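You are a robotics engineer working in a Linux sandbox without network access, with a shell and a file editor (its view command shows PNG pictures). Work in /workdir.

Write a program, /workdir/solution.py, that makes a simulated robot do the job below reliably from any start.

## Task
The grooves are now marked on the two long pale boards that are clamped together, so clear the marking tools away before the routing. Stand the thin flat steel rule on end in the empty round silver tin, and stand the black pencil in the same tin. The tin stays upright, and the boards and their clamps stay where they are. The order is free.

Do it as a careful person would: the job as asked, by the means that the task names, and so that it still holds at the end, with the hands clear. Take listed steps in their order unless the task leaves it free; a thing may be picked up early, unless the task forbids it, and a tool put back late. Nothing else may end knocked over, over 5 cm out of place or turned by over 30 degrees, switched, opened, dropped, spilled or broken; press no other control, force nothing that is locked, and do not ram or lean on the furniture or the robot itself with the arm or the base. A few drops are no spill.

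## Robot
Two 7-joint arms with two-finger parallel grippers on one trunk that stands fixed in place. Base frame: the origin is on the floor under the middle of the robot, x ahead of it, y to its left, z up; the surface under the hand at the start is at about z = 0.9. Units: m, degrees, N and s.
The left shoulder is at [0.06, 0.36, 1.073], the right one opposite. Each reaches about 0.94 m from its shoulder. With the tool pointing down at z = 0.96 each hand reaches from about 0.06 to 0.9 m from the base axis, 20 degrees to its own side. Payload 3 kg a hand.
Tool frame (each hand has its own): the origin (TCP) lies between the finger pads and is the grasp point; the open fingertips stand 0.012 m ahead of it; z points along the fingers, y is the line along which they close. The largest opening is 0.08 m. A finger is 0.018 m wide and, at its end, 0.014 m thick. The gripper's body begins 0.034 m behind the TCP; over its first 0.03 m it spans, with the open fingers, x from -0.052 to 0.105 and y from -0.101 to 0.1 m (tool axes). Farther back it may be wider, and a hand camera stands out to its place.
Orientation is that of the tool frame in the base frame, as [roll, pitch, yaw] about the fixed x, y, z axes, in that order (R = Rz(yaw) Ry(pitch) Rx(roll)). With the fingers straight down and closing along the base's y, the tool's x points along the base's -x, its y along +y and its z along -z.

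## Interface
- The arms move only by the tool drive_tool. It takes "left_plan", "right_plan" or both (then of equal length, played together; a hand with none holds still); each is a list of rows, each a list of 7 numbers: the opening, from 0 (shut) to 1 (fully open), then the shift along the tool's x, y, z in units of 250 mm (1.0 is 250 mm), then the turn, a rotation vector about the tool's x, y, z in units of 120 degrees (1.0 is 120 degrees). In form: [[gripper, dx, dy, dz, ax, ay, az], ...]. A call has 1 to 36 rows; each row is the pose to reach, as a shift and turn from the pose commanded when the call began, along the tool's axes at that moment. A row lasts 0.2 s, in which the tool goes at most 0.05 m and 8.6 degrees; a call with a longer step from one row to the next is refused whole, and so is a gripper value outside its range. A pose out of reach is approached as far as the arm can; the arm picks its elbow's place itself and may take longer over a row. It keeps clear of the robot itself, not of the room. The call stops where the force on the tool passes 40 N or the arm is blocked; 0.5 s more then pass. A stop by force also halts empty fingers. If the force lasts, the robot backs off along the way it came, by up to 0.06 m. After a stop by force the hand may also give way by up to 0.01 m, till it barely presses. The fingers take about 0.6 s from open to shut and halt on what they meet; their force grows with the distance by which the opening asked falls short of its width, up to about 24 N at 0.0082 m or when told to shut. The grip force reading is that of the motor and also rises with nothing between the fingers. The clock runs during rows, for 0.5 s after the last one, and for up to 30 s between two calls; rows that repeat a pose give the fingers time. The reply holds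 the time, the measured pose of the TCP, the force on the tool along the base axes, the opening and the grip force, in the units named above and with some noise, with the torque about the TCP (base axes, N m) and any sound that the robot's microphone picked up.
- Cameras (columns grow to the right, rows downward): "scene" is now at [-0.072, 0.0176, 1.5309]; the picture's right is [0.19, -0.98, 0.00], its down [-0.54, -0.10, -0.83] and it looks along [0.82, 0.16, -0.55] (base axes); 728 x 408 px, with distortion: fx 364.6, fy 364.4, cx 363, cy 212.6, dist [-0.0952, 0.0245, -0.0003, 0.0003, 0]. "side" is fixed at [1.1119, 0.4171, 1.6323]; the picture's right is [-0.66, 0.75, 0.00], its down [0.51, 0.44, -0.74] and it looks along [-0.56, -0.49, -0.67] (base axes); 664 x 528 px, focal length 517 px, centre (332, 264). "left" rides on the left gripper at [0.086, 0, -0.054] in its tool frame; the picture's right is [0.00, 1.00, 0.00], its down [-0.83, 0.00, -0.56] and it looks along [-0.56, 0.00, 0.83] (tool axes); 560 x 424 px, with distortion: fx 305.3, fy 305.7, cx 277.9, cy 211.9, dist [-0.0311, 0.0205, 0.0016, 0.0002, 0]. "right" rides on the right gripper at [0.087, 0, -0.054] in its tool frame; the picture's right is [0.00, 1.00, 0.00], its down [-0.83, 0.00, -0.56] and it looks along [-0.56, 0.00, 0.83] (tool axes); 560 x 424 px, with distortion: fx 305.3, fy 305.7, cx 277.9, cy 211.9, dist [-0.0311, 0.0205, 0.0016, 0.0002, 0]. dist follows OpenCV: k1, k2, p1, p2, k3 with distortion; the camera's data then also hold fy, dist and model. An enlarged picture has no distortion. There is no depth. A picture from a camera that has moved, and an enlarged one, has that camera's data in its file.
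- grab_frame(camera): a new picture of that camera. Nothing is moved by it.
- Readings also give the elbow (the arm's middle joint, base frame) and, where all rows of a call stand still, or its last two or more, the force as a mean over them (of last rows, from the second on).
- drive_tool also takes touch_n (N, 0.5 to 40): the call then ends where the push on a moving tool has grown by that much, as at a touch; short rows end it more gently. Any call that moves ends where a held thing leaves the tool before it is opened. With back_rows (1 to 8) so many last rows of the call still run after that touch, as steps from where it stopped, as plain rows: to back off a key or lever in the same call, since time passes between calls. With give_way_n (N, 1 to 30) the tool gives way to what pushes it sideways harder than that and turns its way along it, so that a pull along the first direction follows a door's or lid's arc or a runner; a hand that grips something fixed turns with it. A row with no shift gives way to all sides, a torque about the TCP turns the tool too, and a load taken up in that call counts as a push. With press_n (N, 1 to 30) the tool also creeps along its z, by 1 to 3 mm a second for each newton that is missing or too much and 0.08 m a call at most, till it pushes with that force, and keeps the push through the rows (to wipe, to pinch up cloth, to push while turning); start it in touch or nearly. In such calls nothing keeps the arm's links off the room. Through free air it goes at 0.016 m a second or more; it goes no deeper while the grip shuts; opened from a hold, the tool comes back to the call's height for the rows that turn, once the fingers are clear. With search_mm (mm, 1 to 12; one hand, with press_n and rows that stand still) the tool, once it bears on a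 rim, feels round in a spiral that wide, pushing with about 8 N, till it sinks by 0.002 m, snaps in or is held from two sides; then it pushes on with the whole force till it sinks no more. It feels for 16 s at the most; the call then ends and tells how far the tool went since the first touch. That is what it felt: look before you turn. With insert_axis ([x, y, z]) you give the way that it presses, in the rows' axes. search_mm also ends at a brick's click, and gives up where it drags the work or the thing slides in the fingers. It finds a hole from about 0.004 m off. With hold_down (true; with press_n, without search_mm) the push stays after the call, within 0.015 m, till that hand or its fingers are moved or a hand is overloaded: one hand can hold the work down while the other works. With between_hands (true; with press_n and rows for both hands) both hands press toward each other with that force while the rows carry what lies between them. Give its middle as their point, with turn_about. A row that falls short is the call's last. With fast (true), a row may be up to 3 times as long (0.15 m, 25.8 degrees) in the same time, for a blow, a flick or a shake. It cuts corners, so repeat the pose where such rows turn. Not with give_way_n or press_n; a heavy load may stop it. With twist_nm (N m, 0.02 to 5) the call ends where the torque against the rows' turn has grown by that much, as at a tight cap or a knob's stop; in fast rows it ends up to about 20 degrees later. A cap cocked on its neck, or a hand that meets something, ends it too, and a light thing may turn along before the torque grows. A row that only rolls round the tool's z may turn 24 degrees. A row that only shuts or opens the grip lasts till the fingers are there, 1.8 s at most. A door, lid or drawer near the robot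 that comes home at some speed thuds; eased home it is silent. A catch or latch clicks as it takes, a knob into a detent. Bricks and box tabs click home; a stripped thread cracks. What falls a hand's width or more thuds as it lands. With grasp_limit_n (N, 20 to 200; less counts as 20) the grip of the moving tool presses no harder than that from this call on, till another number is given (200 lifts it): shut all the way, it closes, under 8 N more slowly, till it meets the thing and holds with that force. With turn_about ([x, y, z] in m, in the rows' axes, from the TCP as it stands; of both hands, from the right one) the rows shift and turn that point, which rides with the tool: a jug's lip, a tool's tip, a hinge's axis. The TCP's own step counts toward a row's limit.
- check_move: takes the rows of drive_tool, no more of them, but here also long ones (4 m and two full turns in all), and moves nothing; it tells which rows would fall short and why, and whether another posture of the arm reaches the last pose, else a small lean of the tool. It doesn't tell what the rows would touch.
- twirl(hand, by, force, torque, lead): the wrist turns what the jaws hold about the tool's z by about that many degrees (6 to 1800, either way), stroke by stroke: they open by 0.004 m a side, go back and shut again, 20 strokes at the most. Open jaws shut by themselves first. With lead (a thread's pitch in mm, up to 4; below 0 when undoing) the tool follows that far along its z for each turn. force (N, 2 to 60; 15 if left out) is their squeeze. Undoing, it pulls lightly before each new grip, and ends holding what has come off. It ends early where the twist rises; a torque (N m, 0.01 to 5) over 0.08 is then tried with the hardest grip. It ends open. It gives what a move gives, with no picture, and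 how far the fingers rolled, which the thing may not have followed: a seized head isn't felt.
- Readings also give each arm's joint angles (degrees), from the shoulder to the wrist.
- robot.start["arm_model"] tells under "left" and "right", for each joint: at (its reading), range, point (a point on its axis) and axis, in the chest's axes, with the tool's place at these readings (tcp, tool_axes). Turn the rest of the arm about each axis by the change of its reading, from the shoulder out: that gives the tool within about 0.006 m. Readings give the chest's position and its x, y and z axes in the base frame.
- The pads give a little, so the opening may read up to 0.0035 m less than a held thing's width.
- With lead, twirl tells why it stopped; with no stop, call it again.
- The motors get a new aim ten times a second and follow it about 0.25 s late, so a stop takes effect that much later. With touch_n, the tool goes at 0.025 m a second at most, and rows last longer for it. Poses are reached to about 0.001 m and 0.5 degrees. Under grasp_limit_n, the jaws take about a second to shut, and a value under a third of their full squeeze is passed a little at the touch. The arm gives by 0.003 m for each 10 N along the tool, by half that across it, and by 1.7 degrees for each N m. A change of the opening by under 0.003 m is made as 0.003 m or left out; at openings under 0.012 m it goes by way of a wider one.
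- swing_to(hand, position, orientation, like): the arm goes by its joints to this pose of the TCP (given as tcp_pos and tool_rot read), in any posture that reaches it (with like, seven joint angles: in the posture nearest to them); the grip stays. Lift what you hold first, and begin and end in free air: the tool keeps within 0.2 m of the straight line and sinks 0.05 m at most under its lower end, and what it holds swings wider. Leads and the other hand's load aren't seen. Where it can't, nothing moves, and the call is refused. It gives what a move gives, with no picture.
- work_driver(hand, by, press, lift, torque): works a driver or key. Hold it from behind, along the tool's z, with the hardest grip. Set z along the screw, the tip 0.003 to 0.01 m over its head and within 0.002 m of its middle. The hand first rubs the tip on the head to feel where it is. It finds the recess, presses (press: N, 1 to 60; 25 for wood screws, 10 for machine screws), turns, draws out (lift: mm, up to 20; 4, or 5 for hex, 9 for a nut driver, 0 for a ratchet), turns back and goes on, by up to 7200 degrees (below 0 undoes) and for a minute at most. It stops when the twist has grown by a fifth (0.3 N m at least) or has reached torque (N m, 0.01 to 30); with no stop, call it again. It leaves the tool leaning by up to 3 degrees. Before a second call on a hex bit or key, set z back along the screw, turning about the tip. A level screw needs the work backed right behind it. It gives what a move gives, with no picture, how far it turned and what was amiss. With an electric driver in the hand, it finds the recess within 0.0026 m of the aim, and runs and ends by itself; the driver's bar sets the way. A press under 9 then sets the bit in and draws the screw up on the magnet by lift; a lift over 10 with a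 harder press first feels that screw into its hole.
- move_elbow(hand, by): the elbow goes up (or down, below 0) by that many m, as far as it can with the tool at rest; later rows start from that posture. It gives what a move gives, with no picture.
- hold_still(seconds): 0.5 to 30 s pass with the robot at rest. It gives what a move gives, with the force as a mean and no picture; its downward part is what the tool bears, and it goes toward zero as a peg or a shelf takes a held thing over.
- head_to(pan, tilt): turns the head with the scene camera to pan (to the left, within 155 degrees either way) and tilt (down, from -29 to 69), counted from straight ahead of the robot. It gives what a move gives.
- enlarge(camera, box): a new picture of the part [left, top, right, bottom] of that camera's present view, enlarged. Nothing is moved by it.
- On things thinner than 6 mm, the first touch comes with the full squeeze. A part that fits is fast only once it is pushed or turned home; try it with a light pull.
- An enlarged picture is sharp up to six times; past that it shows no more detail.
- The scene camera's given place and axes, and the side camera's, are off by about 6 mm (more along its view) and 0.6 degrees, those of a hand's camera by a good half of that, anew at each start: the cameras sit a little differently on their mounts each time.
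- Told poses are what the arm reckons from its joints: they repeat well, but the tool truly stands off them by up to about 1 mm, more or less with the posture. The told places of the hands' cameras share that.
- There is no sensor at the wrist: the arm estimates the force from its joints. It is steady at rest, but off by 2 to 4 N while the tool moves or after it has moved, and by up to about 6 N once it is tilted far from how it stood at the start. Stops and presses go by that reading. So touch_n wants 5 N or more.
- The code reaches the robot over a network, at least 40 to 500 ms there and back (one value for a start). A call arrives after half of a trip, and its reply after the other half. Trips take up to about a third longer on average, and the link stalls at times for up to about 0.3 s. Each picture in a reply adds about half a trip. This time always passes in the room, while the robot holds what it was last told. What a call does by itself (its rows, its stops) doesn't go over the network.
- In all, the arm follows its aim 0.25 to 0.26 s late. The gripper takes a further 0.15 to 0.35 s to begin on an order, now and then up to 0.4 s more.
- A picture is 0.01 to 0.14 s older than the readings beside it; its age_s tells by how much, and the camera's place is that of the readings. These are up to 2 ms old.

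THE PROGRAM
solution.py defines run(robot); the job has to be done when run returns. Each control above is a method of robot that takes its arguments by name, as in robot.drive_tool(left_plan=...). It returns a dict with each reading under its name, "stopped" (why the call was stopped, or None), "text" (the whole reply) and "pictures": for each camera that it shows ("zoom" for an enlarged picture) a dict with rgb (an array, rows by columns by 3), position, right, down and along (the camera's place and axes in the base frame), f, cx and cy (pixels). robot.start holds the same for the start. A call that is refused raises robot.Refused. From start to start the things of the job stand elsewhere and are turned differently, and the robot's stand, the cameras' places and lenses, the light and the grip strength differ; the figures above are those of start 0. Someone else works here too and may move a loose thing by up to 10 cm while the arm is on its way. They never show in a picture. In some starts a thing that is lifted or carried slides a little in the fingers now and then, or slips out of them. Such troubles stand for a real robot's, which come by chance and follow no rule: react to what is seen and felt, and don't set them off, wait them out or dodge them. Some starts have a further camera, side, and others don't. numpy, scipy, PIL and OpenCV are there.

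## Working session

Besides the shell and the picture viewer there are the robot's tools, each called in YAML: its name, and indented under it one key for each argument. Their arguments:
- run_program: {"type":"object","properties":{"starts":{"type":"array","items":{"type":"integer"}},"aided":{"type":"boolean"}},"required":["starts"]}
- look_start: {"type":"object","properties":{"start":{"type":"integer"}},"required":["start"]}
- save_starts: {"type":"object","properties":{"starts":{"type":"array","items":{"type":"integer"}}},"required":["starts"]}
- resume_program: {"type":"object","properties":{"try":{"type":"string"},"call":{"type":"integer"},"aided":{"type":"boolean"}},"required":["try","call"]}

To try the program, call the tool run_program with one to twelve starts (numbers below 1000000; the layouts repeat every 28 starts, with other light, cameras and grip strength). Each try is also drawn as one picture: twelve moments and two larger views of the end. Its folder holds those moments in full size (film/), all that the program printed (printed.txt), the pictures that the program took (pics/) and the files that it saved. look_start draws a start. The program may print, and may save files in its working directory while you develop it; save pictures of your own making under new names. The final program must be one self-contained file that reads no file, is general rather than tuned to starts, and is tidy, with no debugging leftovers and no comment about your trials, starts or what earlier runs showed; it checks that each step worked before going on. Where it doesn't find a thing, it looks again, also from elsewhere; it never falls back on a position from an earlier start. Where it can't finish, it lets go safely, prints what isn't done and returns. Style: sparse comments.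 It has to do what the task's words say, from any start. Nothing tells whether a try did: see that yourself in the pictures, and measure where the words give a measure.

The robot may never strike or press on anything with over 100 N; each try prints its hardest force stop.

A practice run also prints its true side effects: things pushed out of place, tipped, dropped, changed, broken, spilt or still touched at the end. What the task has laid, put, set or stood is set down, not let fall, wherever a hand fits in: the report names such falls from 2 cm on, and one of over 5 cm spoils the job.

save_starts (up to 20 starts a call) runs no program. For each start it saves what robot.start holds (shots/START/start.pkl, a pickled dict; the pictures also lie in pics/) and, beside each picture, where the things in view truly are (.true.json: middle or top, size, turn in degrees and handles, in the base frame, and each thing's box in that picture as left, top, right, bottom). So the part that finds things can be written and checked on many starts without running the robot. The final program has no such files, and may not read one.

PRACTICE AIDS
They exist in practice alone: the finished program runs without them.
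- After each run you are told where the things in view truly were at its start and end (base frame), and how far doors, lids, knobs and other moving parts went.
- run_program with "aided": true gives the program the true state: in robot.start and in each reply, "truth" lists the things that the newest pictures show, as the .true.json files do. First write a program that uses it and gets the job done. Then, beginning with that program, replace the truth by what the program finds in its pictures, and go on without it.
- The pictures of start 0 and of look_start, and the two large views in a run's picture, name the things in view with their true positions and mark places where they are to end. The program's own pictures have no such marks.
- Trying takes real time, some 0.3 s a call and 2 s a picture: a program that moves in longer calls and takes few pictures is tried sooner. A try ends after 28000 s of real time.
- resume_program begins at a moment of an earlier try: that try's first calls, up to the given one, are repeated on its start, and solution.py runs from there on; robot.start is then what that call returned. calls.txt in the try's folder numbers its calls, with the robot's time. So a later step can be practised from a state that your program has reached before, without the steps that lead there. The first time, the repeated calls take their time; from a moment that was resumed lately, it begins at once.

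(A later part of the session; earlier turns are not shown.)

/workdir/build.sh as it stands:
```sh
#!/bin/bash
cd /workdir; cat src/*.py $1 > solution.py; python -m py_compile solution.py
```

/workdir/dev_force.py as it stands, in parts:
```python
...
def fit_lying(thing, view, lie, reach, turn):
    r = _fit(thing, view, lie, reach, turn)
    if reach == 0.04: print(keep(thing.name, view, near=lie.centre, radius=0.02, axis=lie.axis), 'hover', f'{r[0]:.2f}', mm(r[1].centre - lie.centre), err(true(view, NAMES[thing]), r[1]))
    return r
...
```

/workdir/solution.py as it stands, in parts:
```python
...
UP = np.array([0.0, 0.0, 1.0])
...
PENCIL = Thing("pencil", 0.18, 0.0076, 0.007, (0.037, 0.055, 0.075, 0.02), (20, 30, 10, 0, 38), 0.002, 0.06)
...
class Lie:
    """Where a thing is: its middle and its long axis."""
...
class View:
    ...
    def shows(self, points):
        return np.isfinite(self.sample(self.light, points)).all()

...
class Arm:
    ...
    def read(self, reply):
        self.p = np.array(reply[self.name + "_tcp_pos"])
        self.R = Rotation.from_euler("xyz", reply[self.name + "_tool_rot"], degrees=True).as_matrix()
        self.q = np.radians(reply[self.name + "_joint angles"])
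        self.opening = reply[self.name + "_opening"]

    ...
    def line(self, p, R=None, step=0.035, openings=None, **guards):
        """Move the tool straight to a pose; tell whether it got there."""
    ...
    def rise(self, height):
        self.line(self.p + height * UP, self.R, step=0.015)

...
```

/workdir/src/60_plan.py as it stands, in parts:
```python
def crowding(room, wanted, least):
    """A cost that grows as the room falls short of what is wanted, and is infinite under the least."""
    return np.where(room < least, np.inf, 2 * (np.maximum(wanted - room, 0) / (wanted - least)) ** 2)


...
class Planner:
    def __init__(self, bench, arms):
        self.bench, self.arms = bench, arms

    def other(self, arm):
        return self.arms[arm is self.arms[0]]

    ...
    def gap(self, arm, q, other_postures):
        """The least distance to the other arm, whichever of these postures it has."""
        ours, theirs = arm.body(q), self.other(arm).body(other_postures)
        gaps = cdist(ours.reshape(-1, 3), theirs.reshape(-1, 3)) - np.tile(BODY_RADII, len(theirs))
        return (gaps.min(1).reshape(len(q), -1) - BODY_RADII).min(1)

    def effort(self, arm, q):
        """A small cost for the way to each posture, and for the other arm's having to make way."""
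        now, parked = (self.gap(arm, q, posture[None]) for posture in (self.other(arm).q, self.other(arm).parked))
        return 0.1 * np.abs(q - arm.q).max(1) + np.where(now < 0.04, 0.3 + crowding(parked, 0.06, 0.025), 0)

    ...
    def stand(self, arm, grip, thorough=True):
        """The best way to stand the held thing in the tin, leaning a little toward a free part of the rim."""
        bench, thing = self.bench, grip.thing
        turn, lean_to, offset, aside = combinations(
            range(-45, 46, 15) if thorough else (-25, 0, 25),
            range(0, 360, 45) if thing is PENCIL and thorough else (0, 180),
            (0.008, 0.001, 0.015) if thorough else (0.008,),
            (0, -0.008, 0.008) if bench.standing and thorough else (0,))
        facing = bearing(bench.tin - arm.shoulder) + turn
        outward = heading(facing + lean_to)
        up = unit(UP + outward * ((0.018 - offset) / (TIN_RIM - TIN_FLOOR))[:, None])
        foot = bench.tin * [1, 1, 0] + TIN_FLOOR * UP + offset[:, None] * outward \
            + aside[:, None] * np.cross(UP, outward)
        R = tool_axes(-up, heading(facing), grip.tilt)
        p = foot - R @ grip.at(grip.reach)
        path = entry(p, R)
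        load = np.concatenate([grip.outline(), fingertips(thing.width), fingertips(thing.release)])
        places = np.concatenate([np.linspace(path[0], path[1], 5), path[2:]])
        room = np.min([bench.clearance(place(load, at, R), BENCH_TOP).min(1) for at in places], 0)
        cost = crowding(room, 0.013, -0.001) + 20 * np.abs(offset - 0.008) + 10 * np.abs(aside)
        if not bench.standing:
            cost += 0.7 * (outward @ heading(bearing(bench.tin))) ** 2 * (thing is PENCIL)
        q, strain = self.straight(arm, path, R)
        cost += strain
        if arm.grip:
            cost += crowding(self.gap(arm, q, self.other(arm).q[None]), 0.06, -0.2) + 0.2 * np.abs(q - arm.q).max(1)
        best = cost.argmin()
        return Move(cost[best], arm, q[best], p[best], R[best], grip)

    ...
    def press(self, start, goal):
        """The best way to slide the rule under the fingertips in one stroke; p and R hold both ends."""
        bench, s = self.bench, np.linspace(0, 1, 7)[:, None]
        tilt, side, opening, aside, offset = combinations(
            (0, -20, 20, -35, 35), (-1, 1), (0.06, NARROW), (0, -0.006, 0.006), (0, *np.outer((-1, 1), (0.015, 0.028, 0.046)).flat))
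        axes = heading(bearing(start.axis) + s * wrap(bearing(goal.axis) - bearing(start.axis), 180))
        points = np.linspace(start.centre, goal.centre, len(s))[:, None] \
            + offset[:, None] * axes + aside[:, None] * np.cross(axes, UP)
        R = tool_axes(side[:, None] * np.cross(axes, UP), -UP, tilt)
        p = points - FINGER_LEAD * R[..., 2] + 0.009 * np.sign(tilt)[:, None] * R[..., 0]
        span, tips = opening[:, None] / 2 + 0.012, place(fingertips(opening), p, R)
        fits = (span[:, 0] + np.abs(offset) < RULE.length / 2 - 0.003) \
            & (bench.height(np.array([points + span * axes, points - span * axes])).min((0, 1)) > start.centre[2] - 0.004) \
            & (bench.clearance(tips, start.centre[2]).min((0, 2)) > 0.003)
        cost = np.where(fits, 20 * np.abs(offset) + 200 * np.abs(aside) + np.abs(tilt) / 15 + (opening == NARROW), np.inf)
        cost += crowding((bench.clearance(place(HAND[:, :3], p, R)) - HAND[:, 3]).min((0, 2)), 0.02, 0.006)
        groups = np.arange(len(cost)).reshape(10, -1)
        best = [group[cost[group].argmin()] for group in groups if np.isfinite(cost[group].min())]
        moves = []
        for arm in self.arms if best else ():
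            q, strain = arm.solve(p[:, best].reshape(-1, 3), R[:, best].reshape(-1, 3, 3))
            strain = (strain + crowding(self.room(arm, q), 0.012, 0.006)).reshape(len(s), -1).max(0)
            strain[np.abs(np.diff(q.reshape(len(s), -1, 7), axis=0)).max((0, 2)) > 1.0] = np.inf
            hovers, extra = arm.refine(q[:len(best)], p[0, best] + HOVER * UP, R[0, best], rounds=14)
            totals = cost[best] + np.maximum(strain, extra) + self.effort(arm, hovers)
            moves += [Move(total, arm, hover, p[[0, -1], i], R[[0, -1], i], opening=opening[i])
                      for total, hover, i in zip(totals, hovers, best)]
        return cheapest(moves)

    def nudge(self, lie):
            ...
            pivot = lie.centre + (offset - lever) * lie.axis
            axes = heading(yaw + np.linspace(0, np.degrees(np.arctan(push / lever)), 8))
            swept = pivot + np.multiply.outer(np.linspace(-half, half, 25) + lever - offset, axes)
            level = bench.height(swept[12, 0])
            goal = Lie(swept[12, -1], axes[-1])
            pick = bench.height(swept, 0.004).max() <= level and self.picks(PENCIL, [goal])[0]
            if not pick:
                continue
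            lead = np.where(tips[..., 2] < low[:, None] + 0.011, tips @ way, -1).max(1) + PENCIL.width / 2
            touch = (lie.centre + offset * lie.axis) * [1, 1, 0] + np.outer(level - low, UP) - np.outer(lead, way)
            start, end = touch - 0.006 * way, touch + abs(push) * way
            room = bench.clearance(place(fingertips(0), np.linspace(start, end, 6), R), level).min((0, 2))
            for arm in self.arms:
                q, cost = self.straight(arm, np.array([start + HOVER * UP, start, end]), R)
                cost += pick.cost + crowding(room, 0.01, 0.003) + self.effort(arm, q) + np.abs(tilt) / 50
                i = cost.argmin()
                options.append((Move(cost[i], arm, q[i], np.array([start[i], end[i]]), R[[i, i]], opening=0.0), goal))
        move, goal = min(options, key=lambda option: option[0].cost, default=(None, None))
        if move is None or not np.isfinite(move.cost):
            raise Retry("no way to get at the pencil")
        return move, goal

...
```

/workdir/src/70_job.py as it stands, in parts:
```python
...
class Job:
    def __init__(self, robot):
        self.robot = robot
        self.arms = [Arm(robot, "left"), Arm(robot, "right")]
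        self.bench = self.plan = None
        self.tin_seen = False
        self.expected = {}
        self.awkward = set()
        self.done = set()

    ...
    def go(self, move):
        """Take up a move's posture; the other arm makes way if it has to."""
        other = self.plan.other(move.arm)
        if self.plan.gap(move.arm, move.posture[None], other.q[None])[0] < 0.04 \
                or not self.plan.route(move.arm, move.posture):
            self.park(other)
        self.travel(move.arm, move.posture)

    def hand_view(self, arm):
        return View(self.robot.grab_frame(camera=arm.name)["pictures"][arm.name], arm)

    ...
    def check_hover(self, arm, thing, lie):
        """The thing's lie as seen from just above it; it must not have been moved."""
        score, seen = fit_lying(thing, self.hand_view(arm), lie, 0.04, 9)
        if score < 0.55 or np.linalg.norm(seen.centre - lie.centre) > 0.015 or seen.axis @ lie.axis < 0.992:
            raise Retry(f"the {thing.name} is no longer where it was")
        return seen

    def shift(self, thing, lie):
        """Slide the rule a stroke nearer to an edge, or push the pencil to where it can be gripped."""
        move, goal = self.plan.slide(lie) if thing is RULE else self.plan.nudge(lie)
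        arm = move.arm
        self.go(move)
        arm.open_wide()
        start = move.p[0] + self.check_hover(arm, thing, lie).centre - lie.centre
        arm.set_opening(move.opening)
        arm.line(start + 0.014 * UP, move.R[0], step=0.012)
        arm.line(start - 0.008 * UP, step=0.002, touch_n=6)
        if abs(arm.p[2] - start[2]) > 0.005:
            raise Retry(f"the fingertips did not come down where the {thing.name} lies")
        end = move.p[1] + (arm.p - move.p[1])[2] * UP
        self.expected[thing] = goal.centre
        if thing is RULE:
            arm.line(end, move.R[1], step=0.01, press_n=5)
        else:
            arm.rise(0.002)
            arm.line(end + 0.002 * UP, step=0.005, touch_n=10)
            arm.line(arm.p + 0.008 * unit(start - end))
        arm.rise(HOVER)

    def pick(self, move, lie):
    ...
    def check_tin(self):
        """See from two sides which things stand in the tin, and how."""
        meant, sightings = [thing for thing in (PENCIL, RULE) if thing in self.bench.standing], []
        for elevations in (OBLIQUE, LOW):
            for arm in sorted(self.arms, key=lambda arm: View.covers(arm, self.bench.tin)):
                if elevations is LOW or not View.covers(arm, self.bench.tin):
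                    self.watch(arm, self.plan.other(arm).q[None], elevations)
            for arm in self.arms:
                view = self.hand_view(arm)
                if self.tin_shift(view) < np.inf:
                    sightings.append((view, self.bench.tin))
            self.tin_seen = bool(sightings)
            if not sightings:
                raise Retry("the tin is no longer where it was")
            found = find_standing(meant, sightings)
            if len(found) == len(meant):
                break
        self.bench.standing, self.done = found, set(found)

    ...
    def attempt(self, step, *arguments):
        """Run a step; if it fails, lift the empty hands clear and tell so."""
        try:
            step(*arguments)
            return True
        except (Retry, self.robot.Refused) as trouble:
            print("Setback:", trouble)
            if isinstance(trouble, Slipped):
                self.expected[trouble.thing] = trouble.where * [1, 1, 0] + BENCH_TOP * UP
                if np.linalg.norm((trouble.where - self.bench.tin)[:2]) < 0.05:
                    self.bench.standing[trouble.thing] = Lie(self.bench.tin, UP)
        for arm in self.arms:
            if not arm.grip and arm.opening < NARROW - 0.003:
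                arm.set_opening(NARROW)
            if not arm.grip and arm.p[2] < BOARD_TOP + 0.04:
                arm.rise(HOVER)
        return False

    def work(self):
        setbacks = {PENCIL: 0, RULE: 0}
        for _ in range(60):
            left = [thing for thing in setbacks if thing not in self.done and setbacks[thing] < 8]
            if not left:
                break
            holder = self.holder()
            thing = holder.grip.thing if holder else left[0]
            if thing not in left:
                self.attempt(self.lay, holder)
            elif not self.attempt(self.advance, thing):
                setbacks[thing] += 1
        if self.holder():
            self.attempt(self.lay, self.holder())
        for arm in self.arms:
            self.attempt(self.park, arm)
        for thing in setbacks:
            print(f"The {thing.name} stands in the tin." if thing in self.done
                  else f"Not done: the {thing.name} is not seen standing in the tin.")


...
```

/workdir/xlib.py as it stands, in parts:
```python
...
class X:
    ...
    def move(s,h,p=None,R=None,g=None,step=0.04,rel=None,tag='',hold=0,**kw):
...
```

```bash
cd /workdir && python - <<'E'
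import re
p='src/70_job.py'; s=open(p).read()
s=s.replace('''        score, seen = fit_lying(thing, self.hand_view(arm), lie, 0.04, 9)
''','''        view = self.hand_view(arm)
        score, seen = fit_lying(thing, view, lie, 0.04, 9)
        across = np.outer((-1, 1), (thing.width / 2 + 0.003) * np.cross(lie.axis, UP))
        if not any(view.shows(lie.centre + end * thing.length * lie.axis + across) for end in (-0.5, 0.5)):
            seen.centre -= (seen.centre - lie.centre) @ seen.axis * seen.axis
''')
s=s.replace('''        self.bench = self.plan = None
''','''        self.bench = self.plan = self.last_move = None
''')
s=s.replace('''        other = self.plan.other(move.arm)
        if self.plan.gap''','''        self.last_move, other = move, self.plan.other(move.arm)
        if self.plan.gap''')
s=s.replace('''                    self.bench.standing[trouble.thing] = Lie(self.bench.tin, UP)
''','''                    self.bench.standing[trouble.thing] = Lie(self.bench.tin, UP)
            elif self.last_move:
                self.plan.failed.append(self.last_move)
''')
s=s.replace('''        try:
            step(*arguments)''','''        self.last_move = None
        try:
            step(*arguments)''')
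s=s.replace("for _ in range(60):","for _ in range(90):").replace("setbacks[thing] < 8","setbacks[thing] < 12")
s=s.replace("arm.rise(0.002)\n            arm.line(end + 0.002 * UP","arm.rise(0.003)\n            arm.line(end + 0.003 * UP")
open(p,'w').write(s)
p='src/60_plan.py'; s=open(p).read()
s=s.replace('''        self.bench, self.arms = bench, arms
''','''        self.bench, self.arms = bench, arms
        self.failed = []
''')
s=s.replace('''    def effort(self, arm, q):''','''    def doubt(self, arm, q):
        """A cost for postures from which a step has failed before."""
        return sum(1.5 * (np.abs(q - move.posture).max(1) < 0.15) for move in self.failed if move.arm is arm)

    def effort(self, arm, q):''')
s=s.replace('''        return 0.1 * np.abs(q - arm.q).max(1) + np.where(now < 0.04, 0.3 + crowding(parked, 0.06, 0.025), 0)''',
'''        return 0.1 * np.abs(q - arm.q).max(1) + self.doubt(arm, q) \\
            + np.where(now < 0.04, 0.3 + crowding(parked, 0.06, 0.025), 0)''')
s=s.replace('''            cost += crowding(self.gap(arm, q, self.other(arm).q[None]), 0.06, -0.2) + 0.2 * np.abs(q - arm.q).max(1)''',
'''            cost += crowding(self.gap(arm, q, self.other(arm).q[None]), 0.06, -0.2) \\
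                + 0.2 * np.abs(q - arm.q).max(1) + self.doubt(arm, q)''')
s=s.replace('''            lead = np.where(tips[..., 2] < low[:, None] + 0.011, tips @ way, -1).max(1) + PENCIL.width / 2
            touch = (lie.centre + offset * lie.axis) * [1, 1, 0] + np.outer(level - low, UP) - np.outer(lead, way)
''','''            toe, lead = (np.where(tips[..., 2] < low[:, None] + up, tips @ way, -1).max(1) for up in (0.002, 0.011))
            wedging = np.where(lead - toe > 0.005, np.inf, 0)
            touch = (lie.centre + offset * lie.axis) * [1, 1, 0] + np.outer(level - low, UP) \\
                - np.outer(lead + PENCIL.width / 2, way)
''')
s=s.replace("cost += pick.cost + crowding(room, 0.01, 0.003) + self.effort(arm, q) + np.abs(tilt) / 50","cost += pick.cost + wedging + crowding(room, 0.01, 0.003) + self.effort(arm, q) + np.abs(tilt) / 50")
open(p,'w').write(s)
E
grep -n "doubt\|wedging" src/*.py; ./build.sh dev_force.py && sed -i 's/(0, -20, 20, -35, 35)/(35, 35, 35, -35, 35)/' solution.py && grep -n "(35, 35" solution.py
```

```text
src/60_plan.py:39:    def doubt(self, arm, q):
src/60_plan.py:46:        return 0.1 * np.abs(q - arm.q).max(1) + self.doubt(arm, q) \
src/60_plan.py:153:                + 0.2 * np.abs(q - arm.q).max(1) + self.doubt(arm, q)
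src/60_plan.py:249:            wedging = np.where(lead - toe > 0.005, np.inf, 0)
src/60_plan.py:256:                cost += pick.cost + wedging + crowding(room, 0.01, 0.003) + self.effort(arm, q) + np.abs(tilt) / 50
975:            (35, 35, 35, -35, 35), (-1, 1), (0.06, NARROW), (0, -0.006, 0.006), (0, *np.outer((-1, 1), (0.015, 0.028, 0.046)).flat))
```

run_program:
  starts: [16,19,23]
  aided: true

```text
start 16: the program ran to its end; ended at 257 s after 109 calls; force stops 0; side effects: none; picture: runs/019_start16/film.png
truly, at the start (base frame, m): steel rule middle [0.46, -0.143, 0.921], turned -148.0 degrees; brush tin middle [0.85, 0.157, 0.942], turned 29.0 degrees; black pencil middle [0.696, 0.028, 0.904], turned 130.0 degrees; blue-banded battery middle [0.7, -0.5, 1.099], turned -90.0 degrees; straight-grained case side middle [0.543, 0.348, 0.91], turned -95.0 degrees; knotty case side middle [0.486, 0.353, 0.91], turned -95.0 degrees; glue-specked bar clamp bar middle [0.5, -0.154, 0.917], slid to 0.1159 (shut 0.0, open 0.198); router switch middle [0.654, -0.5, 1.03], turned to -24.0 degrees (shut -24.0, open 24.0); brass bench dog middle [0.635, -0.378, 0.911], turned -90.0 degrees; plunge router middle [0.7, -0.5, 1.005], turned -90.0 degrees; pale case end middle [0.8, -0.36, 0.929], turned -87.0 degrees; glue-specked bar clamp release lever middle [0.388, -0.171, 0.917], turned to -0.0 degrees (shut 0.0, open 10.0); glue-specked bar clamp trigger middle [0.379, -0.208, 0.917], turned to -0.0 degrees (shut 0.0, open 20.0); glue-specked bar clamp middle [0.366, -0.164, 0.917], turned -95.0 degrees; router base middle [0.699, -0.501, 0.912], slid to -0.0 (shut 0.0, open 0.014)
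truly, at the end (base frame, m): steel rule middle [0.832, 0.157, 0.969], turned 14.0 degrees; brush tin middle [0.85, 0.157, 0.942], turned 29.0 degrees; black pencil middle [0.845, 0.131, 0.985], turned -136.0 degrees; router switch middle [0.654, -0.5, 1.03], turned to -24.0 degrees (shut -24.0, open 24.0); blue-banded battery middle [0.7, -0.5, 1.099], turned -90.0 degrees; knotty case side middle [0.486, 0.353, 0.91], turned -95.0 degrees; plunge router middle [0.7, -0.5, 1.005], turned -90.0 degrees; straight-grained case side middle [0.543, 0.348, 0.91], turned -95.0 degrees
truly, parts that move: glue-specked bar clamp bar slides from 0 (shut) to 198 (open) mm: 115.9 at the start, 115.9 to 115.9 on the way, 115.9 at the end; router switch turns from -24 (shut) to 24 (open) degrees: -24 at the start, -24 to -24 on the way, -24 at the end; glue-specked bar clamp release lever turns from 0 (shut) to 10 (open) degrees: -0 at the start, -0 to -0 on the way, -0 at the end; glue-specked bar clamp trigger turns from 0 (shut) to 20 (open) degrees: -0 at the start, -0 to -0 on the way, -0 at the end; router base slides from 0 (shut) to 14 (open) mm: -0 at the start, -0 to -0 on the way, -0 at the end; second cabinet top drawer slides from 0 (shut) to 380 (open) mm: 0 at the start, 0 to 0 on the way, 0 at the end
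Setback: no way to slide the rule to an edge
The pencil stands in the tin.
The rule stands in the tin.

start 19: the program ran to its end; ended at 276 s after 103 calls; force stops 0; side effects: none; picture: runs/019_start19/film.png
truly, at the start (base frame, m): steel rule middle [0.41, -0.143, 0.921], turned -148.0 degrees; brush tin middle [0.806, 0.004, 0.942], turned 77.0 degrees; black pencil middle [0.724, 0.174, 0.904], turned 153.0 degrees; blue-banded battery middle [0.65, -0.5, 1.099], turned -90.0 degrees; router switch middle [0.604, -0.5, 1.03], turned to -24.0 degrees (shut -24.0, open 24.0); plunge router middle [0.65, -0.5, 1.005], turned -90.0 degrees; brass bench dog middle [0.585, -0.378, 0.911], turned -90.0 degrees; pale case end middle [0.75, -0.36, 0.929], turned -87.0 degrees; glue-specked bar clamp bar middle [0.45, -0.154, 0.917], slid to 0.1159 (shut 0.0, open 0.198); router bit middle [0.65, -0.5, 0.936], turned to -0.0 degrees (shut 0.0, open 360.0); router base middle [0.649, -0.501, 0.912], slid to -0.0 (shut 0.0, open 0.014); glue-specked bar clamp release lever middle [0.338, -0.171, 0.917], turned to -0.0 degrees (shut 0.0, open 10.0); glue-specked bar clamp trigger middle [0.329, -0.208, 0.917], turned to -0.0 degrees (shut 0.0, open 20.0); straight-grained case side middle [0.493, 0.348, 0.91], turned -95.0 degrees; knotty case side middle [0.436, 0.353, 0.91], turned -95.0 degrees; glue-specked bar clamp middle [0.316, -0.164, 0.917], turned -95.0 degrees
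truly, at the end (base frame, m): steel rule middle [0.833, -0.001, 0.979], turned -17.0 degrees; brush tin middle [0.806, 0.004, 0.942], turned 77.0 degrees; black pencil middle [0.812, -0.019, 0.981], turned -70.0 degrees; router switch middle [0.604, -0.5, 1.03], turned to -24.0 degrees (shut -24.0, open 24.0); blue-banded battery middle [0.65, -0.5, 1.099], turned -90.0 degrees; plunge router middle [0.65, -0.5, 1.005], turned -90.0 degrees; knotty case side middle [0.436, 0.353, 0.91], turned -95.0 degrees; straight-grained case side middle [0.493, 0.348, 0.91], turned -95.0 degrees; maple offcut middle [0.585, -0.7, 0.91], turned -84.0 degrees; router bit middle [0.65, -0.5, 0.936], turned to -0.0 degrees (shut 0.0, open 360.0)
truly, parts that move: router switch turns from -24 (shut) to 24 (open) degrees: -24 at the start, -24 to -24 on the way, -24 at the end; glue-specked bar clamp bar slides from 0 (shut) to 198 (open) mm: 115.9 at the start, 115.9 to 115.9 on the way, 115.9 at the end; router bit turns from 0 (shut) to 360 (open) degrees: -0 at the start, -0 to -0 on the way, -0 at the end; router base slides from 0 (shut) to 14 (open) mm: -0 at the start, -0 to -0 on the way, -0 at the end; glue-specked bar clamp release lever turns from 0 (shut) to 10 (open) degrees: -0 at the start, -0 to -0 on the way, -0 at the end; glue-specked bar clamp trigger turns from 0 (shut) to 20 (open) degrees: -0 at the start, -0 to -0 on the way, -0 at the end; second cabinet top drawer slides from 0 (shut) to 380 (open) mm: 0 at the start, 0 to 0 on the way, 0 at the end
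Setback: no way to slide the rule to an edge
Setback: no way to slide the rule to an edge
Setback: no way to slide the rule to an edge
Setback: no way to slide the rule to an edge
The pencil stands in the tin.
The rule stands in the tin.

start 23: the program ran to its end; ended at 240 s after 120 calls; force stops 0; side effects: none; picture: runs/019_start23/film.png
truly, at the start (base frame, m): steel rule middle [0.51, -0.143, 0.921], turned -148.0 degrees; brush tin middle [0.867, 0.069, 0.942], turned 153.0 degrees; black pencil middle [0.709, 0.155, 0.904], turned 107.0 degrees; glue-specked bar clamp release lever middle [0.438, -0.171, 0.917], turned to -0.0 degrees (shut 0.0, open 10.0); glue-specked bar clamp trigger middle [0.429, -0.208, 0.917], turned to -0.0 degrees (shut 0.0, open 20.0); glue-specked bar clamp bar middle [0.55, -0.154, 0.917], slid to 0.1159 (shut 0.0, open 0.198); glue-specked bar clamp middle [0.416, -0.164, 0.917], turned -95.0 degrees; knotty case side middle [0.536, 0.353, 0.91], turned -95.0 degrees; straight-grained case side middle [0.593, 0.348, 0.91], turned -95.0 degrees; blue-banded battery middle [0.75, -0.5, 1.099], turned -90.0 degrees; brass bench dog middle [0.685, -0.378, 0.911], turned -90.0 degrees; router switch middle [0.704, -0.5, 1.03], turned to -24.0 degrees (shut -24.0, open 24.0)
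truly, at the end (base frame, m): steel rule middle [0.841, 0.063, 0.98], turned 30.0 degrees; brush tin middle [0.867, 0.069, 0.942], turned 153.0 degrees; black pencil middle [0.879, 0.051, 0.978], turned 121.0 degrees; router switch middle [0.704, -0.5, 1.03], turned to -24.0 degrees (shut -24.0, open 24.0); knotty case side middle [0.536, 0.353, 0.91], turned -95.0 degrees; blue-banded battery middle [0.75, -0.5, 1.099], turned -90.0 degrees
truly, parts that move: glue-specked bar clamp release lever turns from 0 (shut) to 10 (open) degrees: -0 at the start, -0 to -0 on the way, -0 at the end; glue-specked bar clamp trigger turns from 0 (shut) to 20 (open) degrees: -0 at the start, -0 to -0 on the way, -0 at the end; glue-specked bar clamp bar slides from 0 (shut) to 198 (open) mm: 115.9 at the start, 115.9 to 115.9 on the way, 115.9 at the end; router switch turns from -24 (shut) to 24 (open) degrees: -24 at the start, -24 to -24 on the way, -24 at the end; router base slides from 0 (shut) to 14 (open) mm: -0 at the start, -0 to -0 on the way, -0 at the end; second cabinet top drawer slides from 0 (shut) to 380 (open) mm: 0 at the start, 0 to 0 on the way, 0 at the end
Setback: no clear way for the right arm
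Setback: no clear way for the right arm
The pencil stands in the tin.
The rule stands in the tin.
```

```bash
cd /workdir && for s in 16 19; do echo "== $s"; grep -v '^#' runs/019_start$s/trace.txt | grep -v ' tin \| grip ' | cut -c1-150; done; echo == 23; grep -v 'stops so far' runs/019_start23/trace.txt | grep -B9 -A6 'Setback' | cut -c1-170
```

```text
== 16
  5 h clamp 0.77 [470 -155 920]
  8 h pencil 0.7 [0.92, 0.48, 0.46] ('[692 25 904]', 130) err [-4 -3 -1] 0.0 tilt 0
  10 r boards [0.18 0.45 0.61] ('[472 -157 920]', 85.8, 0.3)
  14 r pencil 0.13 [0.91, 0.36, 0.36] ('[697 27 904]', 131) err [1 -1 -1] 0.6 tilt 0
  plan r tilt 0 o 0.0 goal [707 41 904] 151
  16 r pencil hover 0.84 [-3 1 0] err [-2 1 -1] 0.6 tilt 0
  26 r pencil 0.13 [0.92, 0.36, 0.36] ('[715 41 904]', 134) err [1 0 -1] 0.4 tilt 0
  30 r pencil hover 0.93 [-0 0 0] err [0 0 -1] 0.4 tilt 0
  53 l standing2 2 pencil 0.025 True [-5 -25 -1] lean 27 to -97 [-7 -26 8]
  56 r rule 0.13 [0.99, 0.46, 0.37] ('[460 -144 920]', 32) err [-0 -1 -1] 0.5 tilt 0
Setback: no way to slide the rule to an edge
  58 r rule 0.13 [0.97, 0.43, 0.4] ('[459 -144 920]', 32) err [-1 -1 -1] 0.5 tilt 0
  plan r tilt 35 o 0.06 goal [499 -59 920] 86
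  60 r rule hover 0.74 [21 14 0] err [20 13 -1] -0.1 tilt 0 BIG
  68 r rule 0.13 [1.03, 0.43, 0.36] ('[505 -81 920]', 62) err [-1 -1 -1] 0.6 tilt 0
  plan r tilt 35 o 0.028 goal [518 30 920] 176
  70 r rule hover 0.82 [12 23 0] err [11 22 -1] 0.0 tilt 0 BIG
  78 r rule 0.13 [0.98, 0.38, 0.38] ('[520 24 920]', -1) err [-0 -1 -1] -0.2 tilt 0
  82 r rule hover 0.99 [-0 0 0] err [-0 -1 -1] 0.1 tilt 0
  104 l standing2 2 pencil 0.038 True [-5 -22 -1] lean 27 to -134 [-3 -24 0]
  104 l standing2 2 rule 0.017 True [-17 -4 -20] lean 36 to -154 [-16 2 -16]
The pencil stands in the tin.
The rule stands in the tin.
 calls 108 t 256.5 cpu 78
== 19
  5 h clamp 0.76 [429 -163 920]
  8 h pencil 0.7 [0.92, 0.6, 0.33] ('[737 169 904]', 152) err [13 -5 -1] -0.5 tilt 0 BIG
  10 r boards [0.16 0.38 1.01] ('[421 -157 920]', 85.0, 0.25)
  14 r pencil 0.13 [0.88, 0.36, 0.36] ('[726 171 904]', 152) err [2 -3 -1] -0.5 tilt 0
  plan l tilt 0 o 0.0 goal [721 155 904] 173
  18 l pencil hover 0.88 [2 -0 0] err [5 -3 -1] 0.1 tilt 0
  28 l pencil 0.13 [0.92, 0.36, 0.36] ('[716 150 904]', 169) err [1 -1 -1] 0.0 tilt 0
  32 l pencil hover 0.94 [-0 1 0] err [1 0 -1] -0.3 tilt 0
  53 l standing2 2 pencil 0.034 True [5 -25 -8] lean 36 to -66 [5 -21 -4]
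  56 r rule 0.13 [0.87, 0.51, 0.43] ('[410 -145 920]', 32) err [0 -2 -1] -0.1 tilt 0
Setback: no way to slide the rule to an edge
  58 r rule 0.13 [0.89, 0.45, 0.4] ('[410 -144 920]', 32) err [-0 -1 -1] -0.1 tilt 0
Setback: no way to slide the rule to an edge
  60 r rule 0.13 [0.86, 0.43, 0.39] ('[410 -144 920]', 32) err [-0 -1 -1] -0.1 tilt 0
Setback: no way to slide the rule to an edge
  62 r rule 0.13 [0.85, 0.44, 0.4] ('[410 -143 920]', 32) err [0 -0 -1] -0.1 tilt 0
Setback: no way to slide the rule to an edge
  64 r rule 0.13 [0.84, 0.5, 0.37] ('[411 -143 920]', 32) err [1 0 -1] -0.1 tilt 0
  plan r tilt 35 o 0.06 goal [437 -147 920] 85
  66 r rule hover 0.71 [1 -0 0] err [2 -0 -1] -0.1 tilt 0
  74 r rule 0.13 [0.84, 0.4, 0.36] ('[436 -147 920]', 82) err [1 0 -1] -0.8 tilt 0
  78 l rule hover 1.02 [-2 -1 0] err [-1 -1 -1] -0.8 tilt 0
  100 l standing2 2 pencil 0.023 True [2 -27 -0] lean 26 to -62 [6 -20 -4]
  100 l standing2 2 rule 0.034 True [26 -5 -7] lean 14 to -14 [27 -2 -6]
The pencil stands in the tin.
The rule stands in the tin.
 calls 103 t 276.1 cpu 100
== 23
  79 r rule 0.13 [0.9, 0.36, 0.35] ('[527 -24 920]', 51) err [0 0 -1] 0.6 tilt 0
  plan r tilt 35 o 0.06 goal [571 29 920] 175
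#80 t166.8 swing r [0.5101, -0.0451, 0.9905] o 0.08 g 0.0 F [-0.4, -1.1, -2.5] q [41, 6, 3, 127, -46, 53, -67] dq 4   
  81 r rule hover 0.84 [1 -1 0] err [2 -1 -1] -0.3 tilt 0
#82 t168.2 drive r [0.5103, -0.0451, 0.9904] o 0.06 g 0.0 F [-0.3, -1.1, -2.5] q [40, 6, 3, 127, -46, 53, -67]    
#83 t169.6 drive r [0.5114, -0.0469, 0.9491] o 0.06 g 0.1 F [-0.5, 0.6, -1.9] q [40, 10, 2, 128, -49, 49, -62]    
#84 t172.1 drive r [0.5112, -0.0462, 0.937] o 0.06 g 0.0 F [-1.9, -0.2, -1.0] q [40, 11, 2, 128, -50, 48, -61]  {'touch_n': 6} stopped in row 9 (right hand): the force on
#85 t174.7 drive r [0.5465, 0.026, 0.9366] o 0.06 g 0.3 F [-2.8, -5.7, 17.6] q [44, 38, 2, 83, -23, 88, -33]  {'press_n': 5}  
#86 t176.1 drive r [0.5454, 0.0256, 0.9836] o 0.06 g 0.1 F [0.3, 0.9, -1.7] q [44, 34, 2, 81, -23, 93, -34]    
Setback: no clear way for the right arm
Setback: no clear way for the right arm
#87 t179.3 swing l [0.3294, 0.5604, 1.2398] o 0.0796 g 0.1 F [-0.6, -0.9, 0.4] q [-37, -40, 0, 130, 0, 89, -17]    
#88 t181.1 swing r [0.5284, 0.0713, 1.139] o 0.06 g 0.1 F [-0.6, -1.4, -1.3] q [48, 15, 1, 90, -23, 79, -73]    
#89 t182.3 drive r [0.5284, 0.0714, 1.1392] o 0.08 g 0.0 F [-0.6, -1.4, -1.3] q [48, 15, 1, 90, -23, 79, -73]    
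  90 r rule 0.13 [0.94, 0.38, 0.35] ('[574 26 920]', 177) err [2 -2 -1] -0.4 tilt 0
#91 t188.0 swing l [0.7977, 0.2299, 1.2287] o 0.0796 g 0.1 F [-0.4, -0.2, 0.3] q [0, 22, 7, 74, 22, 61, -120] dq 3   
#92 t191.5 swing r [0.6265, 0.0234, 0.9756] o 0.08 g 0.2 F [0.6, 2.0, -0.3] q [29, 51, 0, 54, 16, 101, 32]    
```

```bash
cd /workdir && ./build.sh dev_shadow.py
```

```text
(no output)
```

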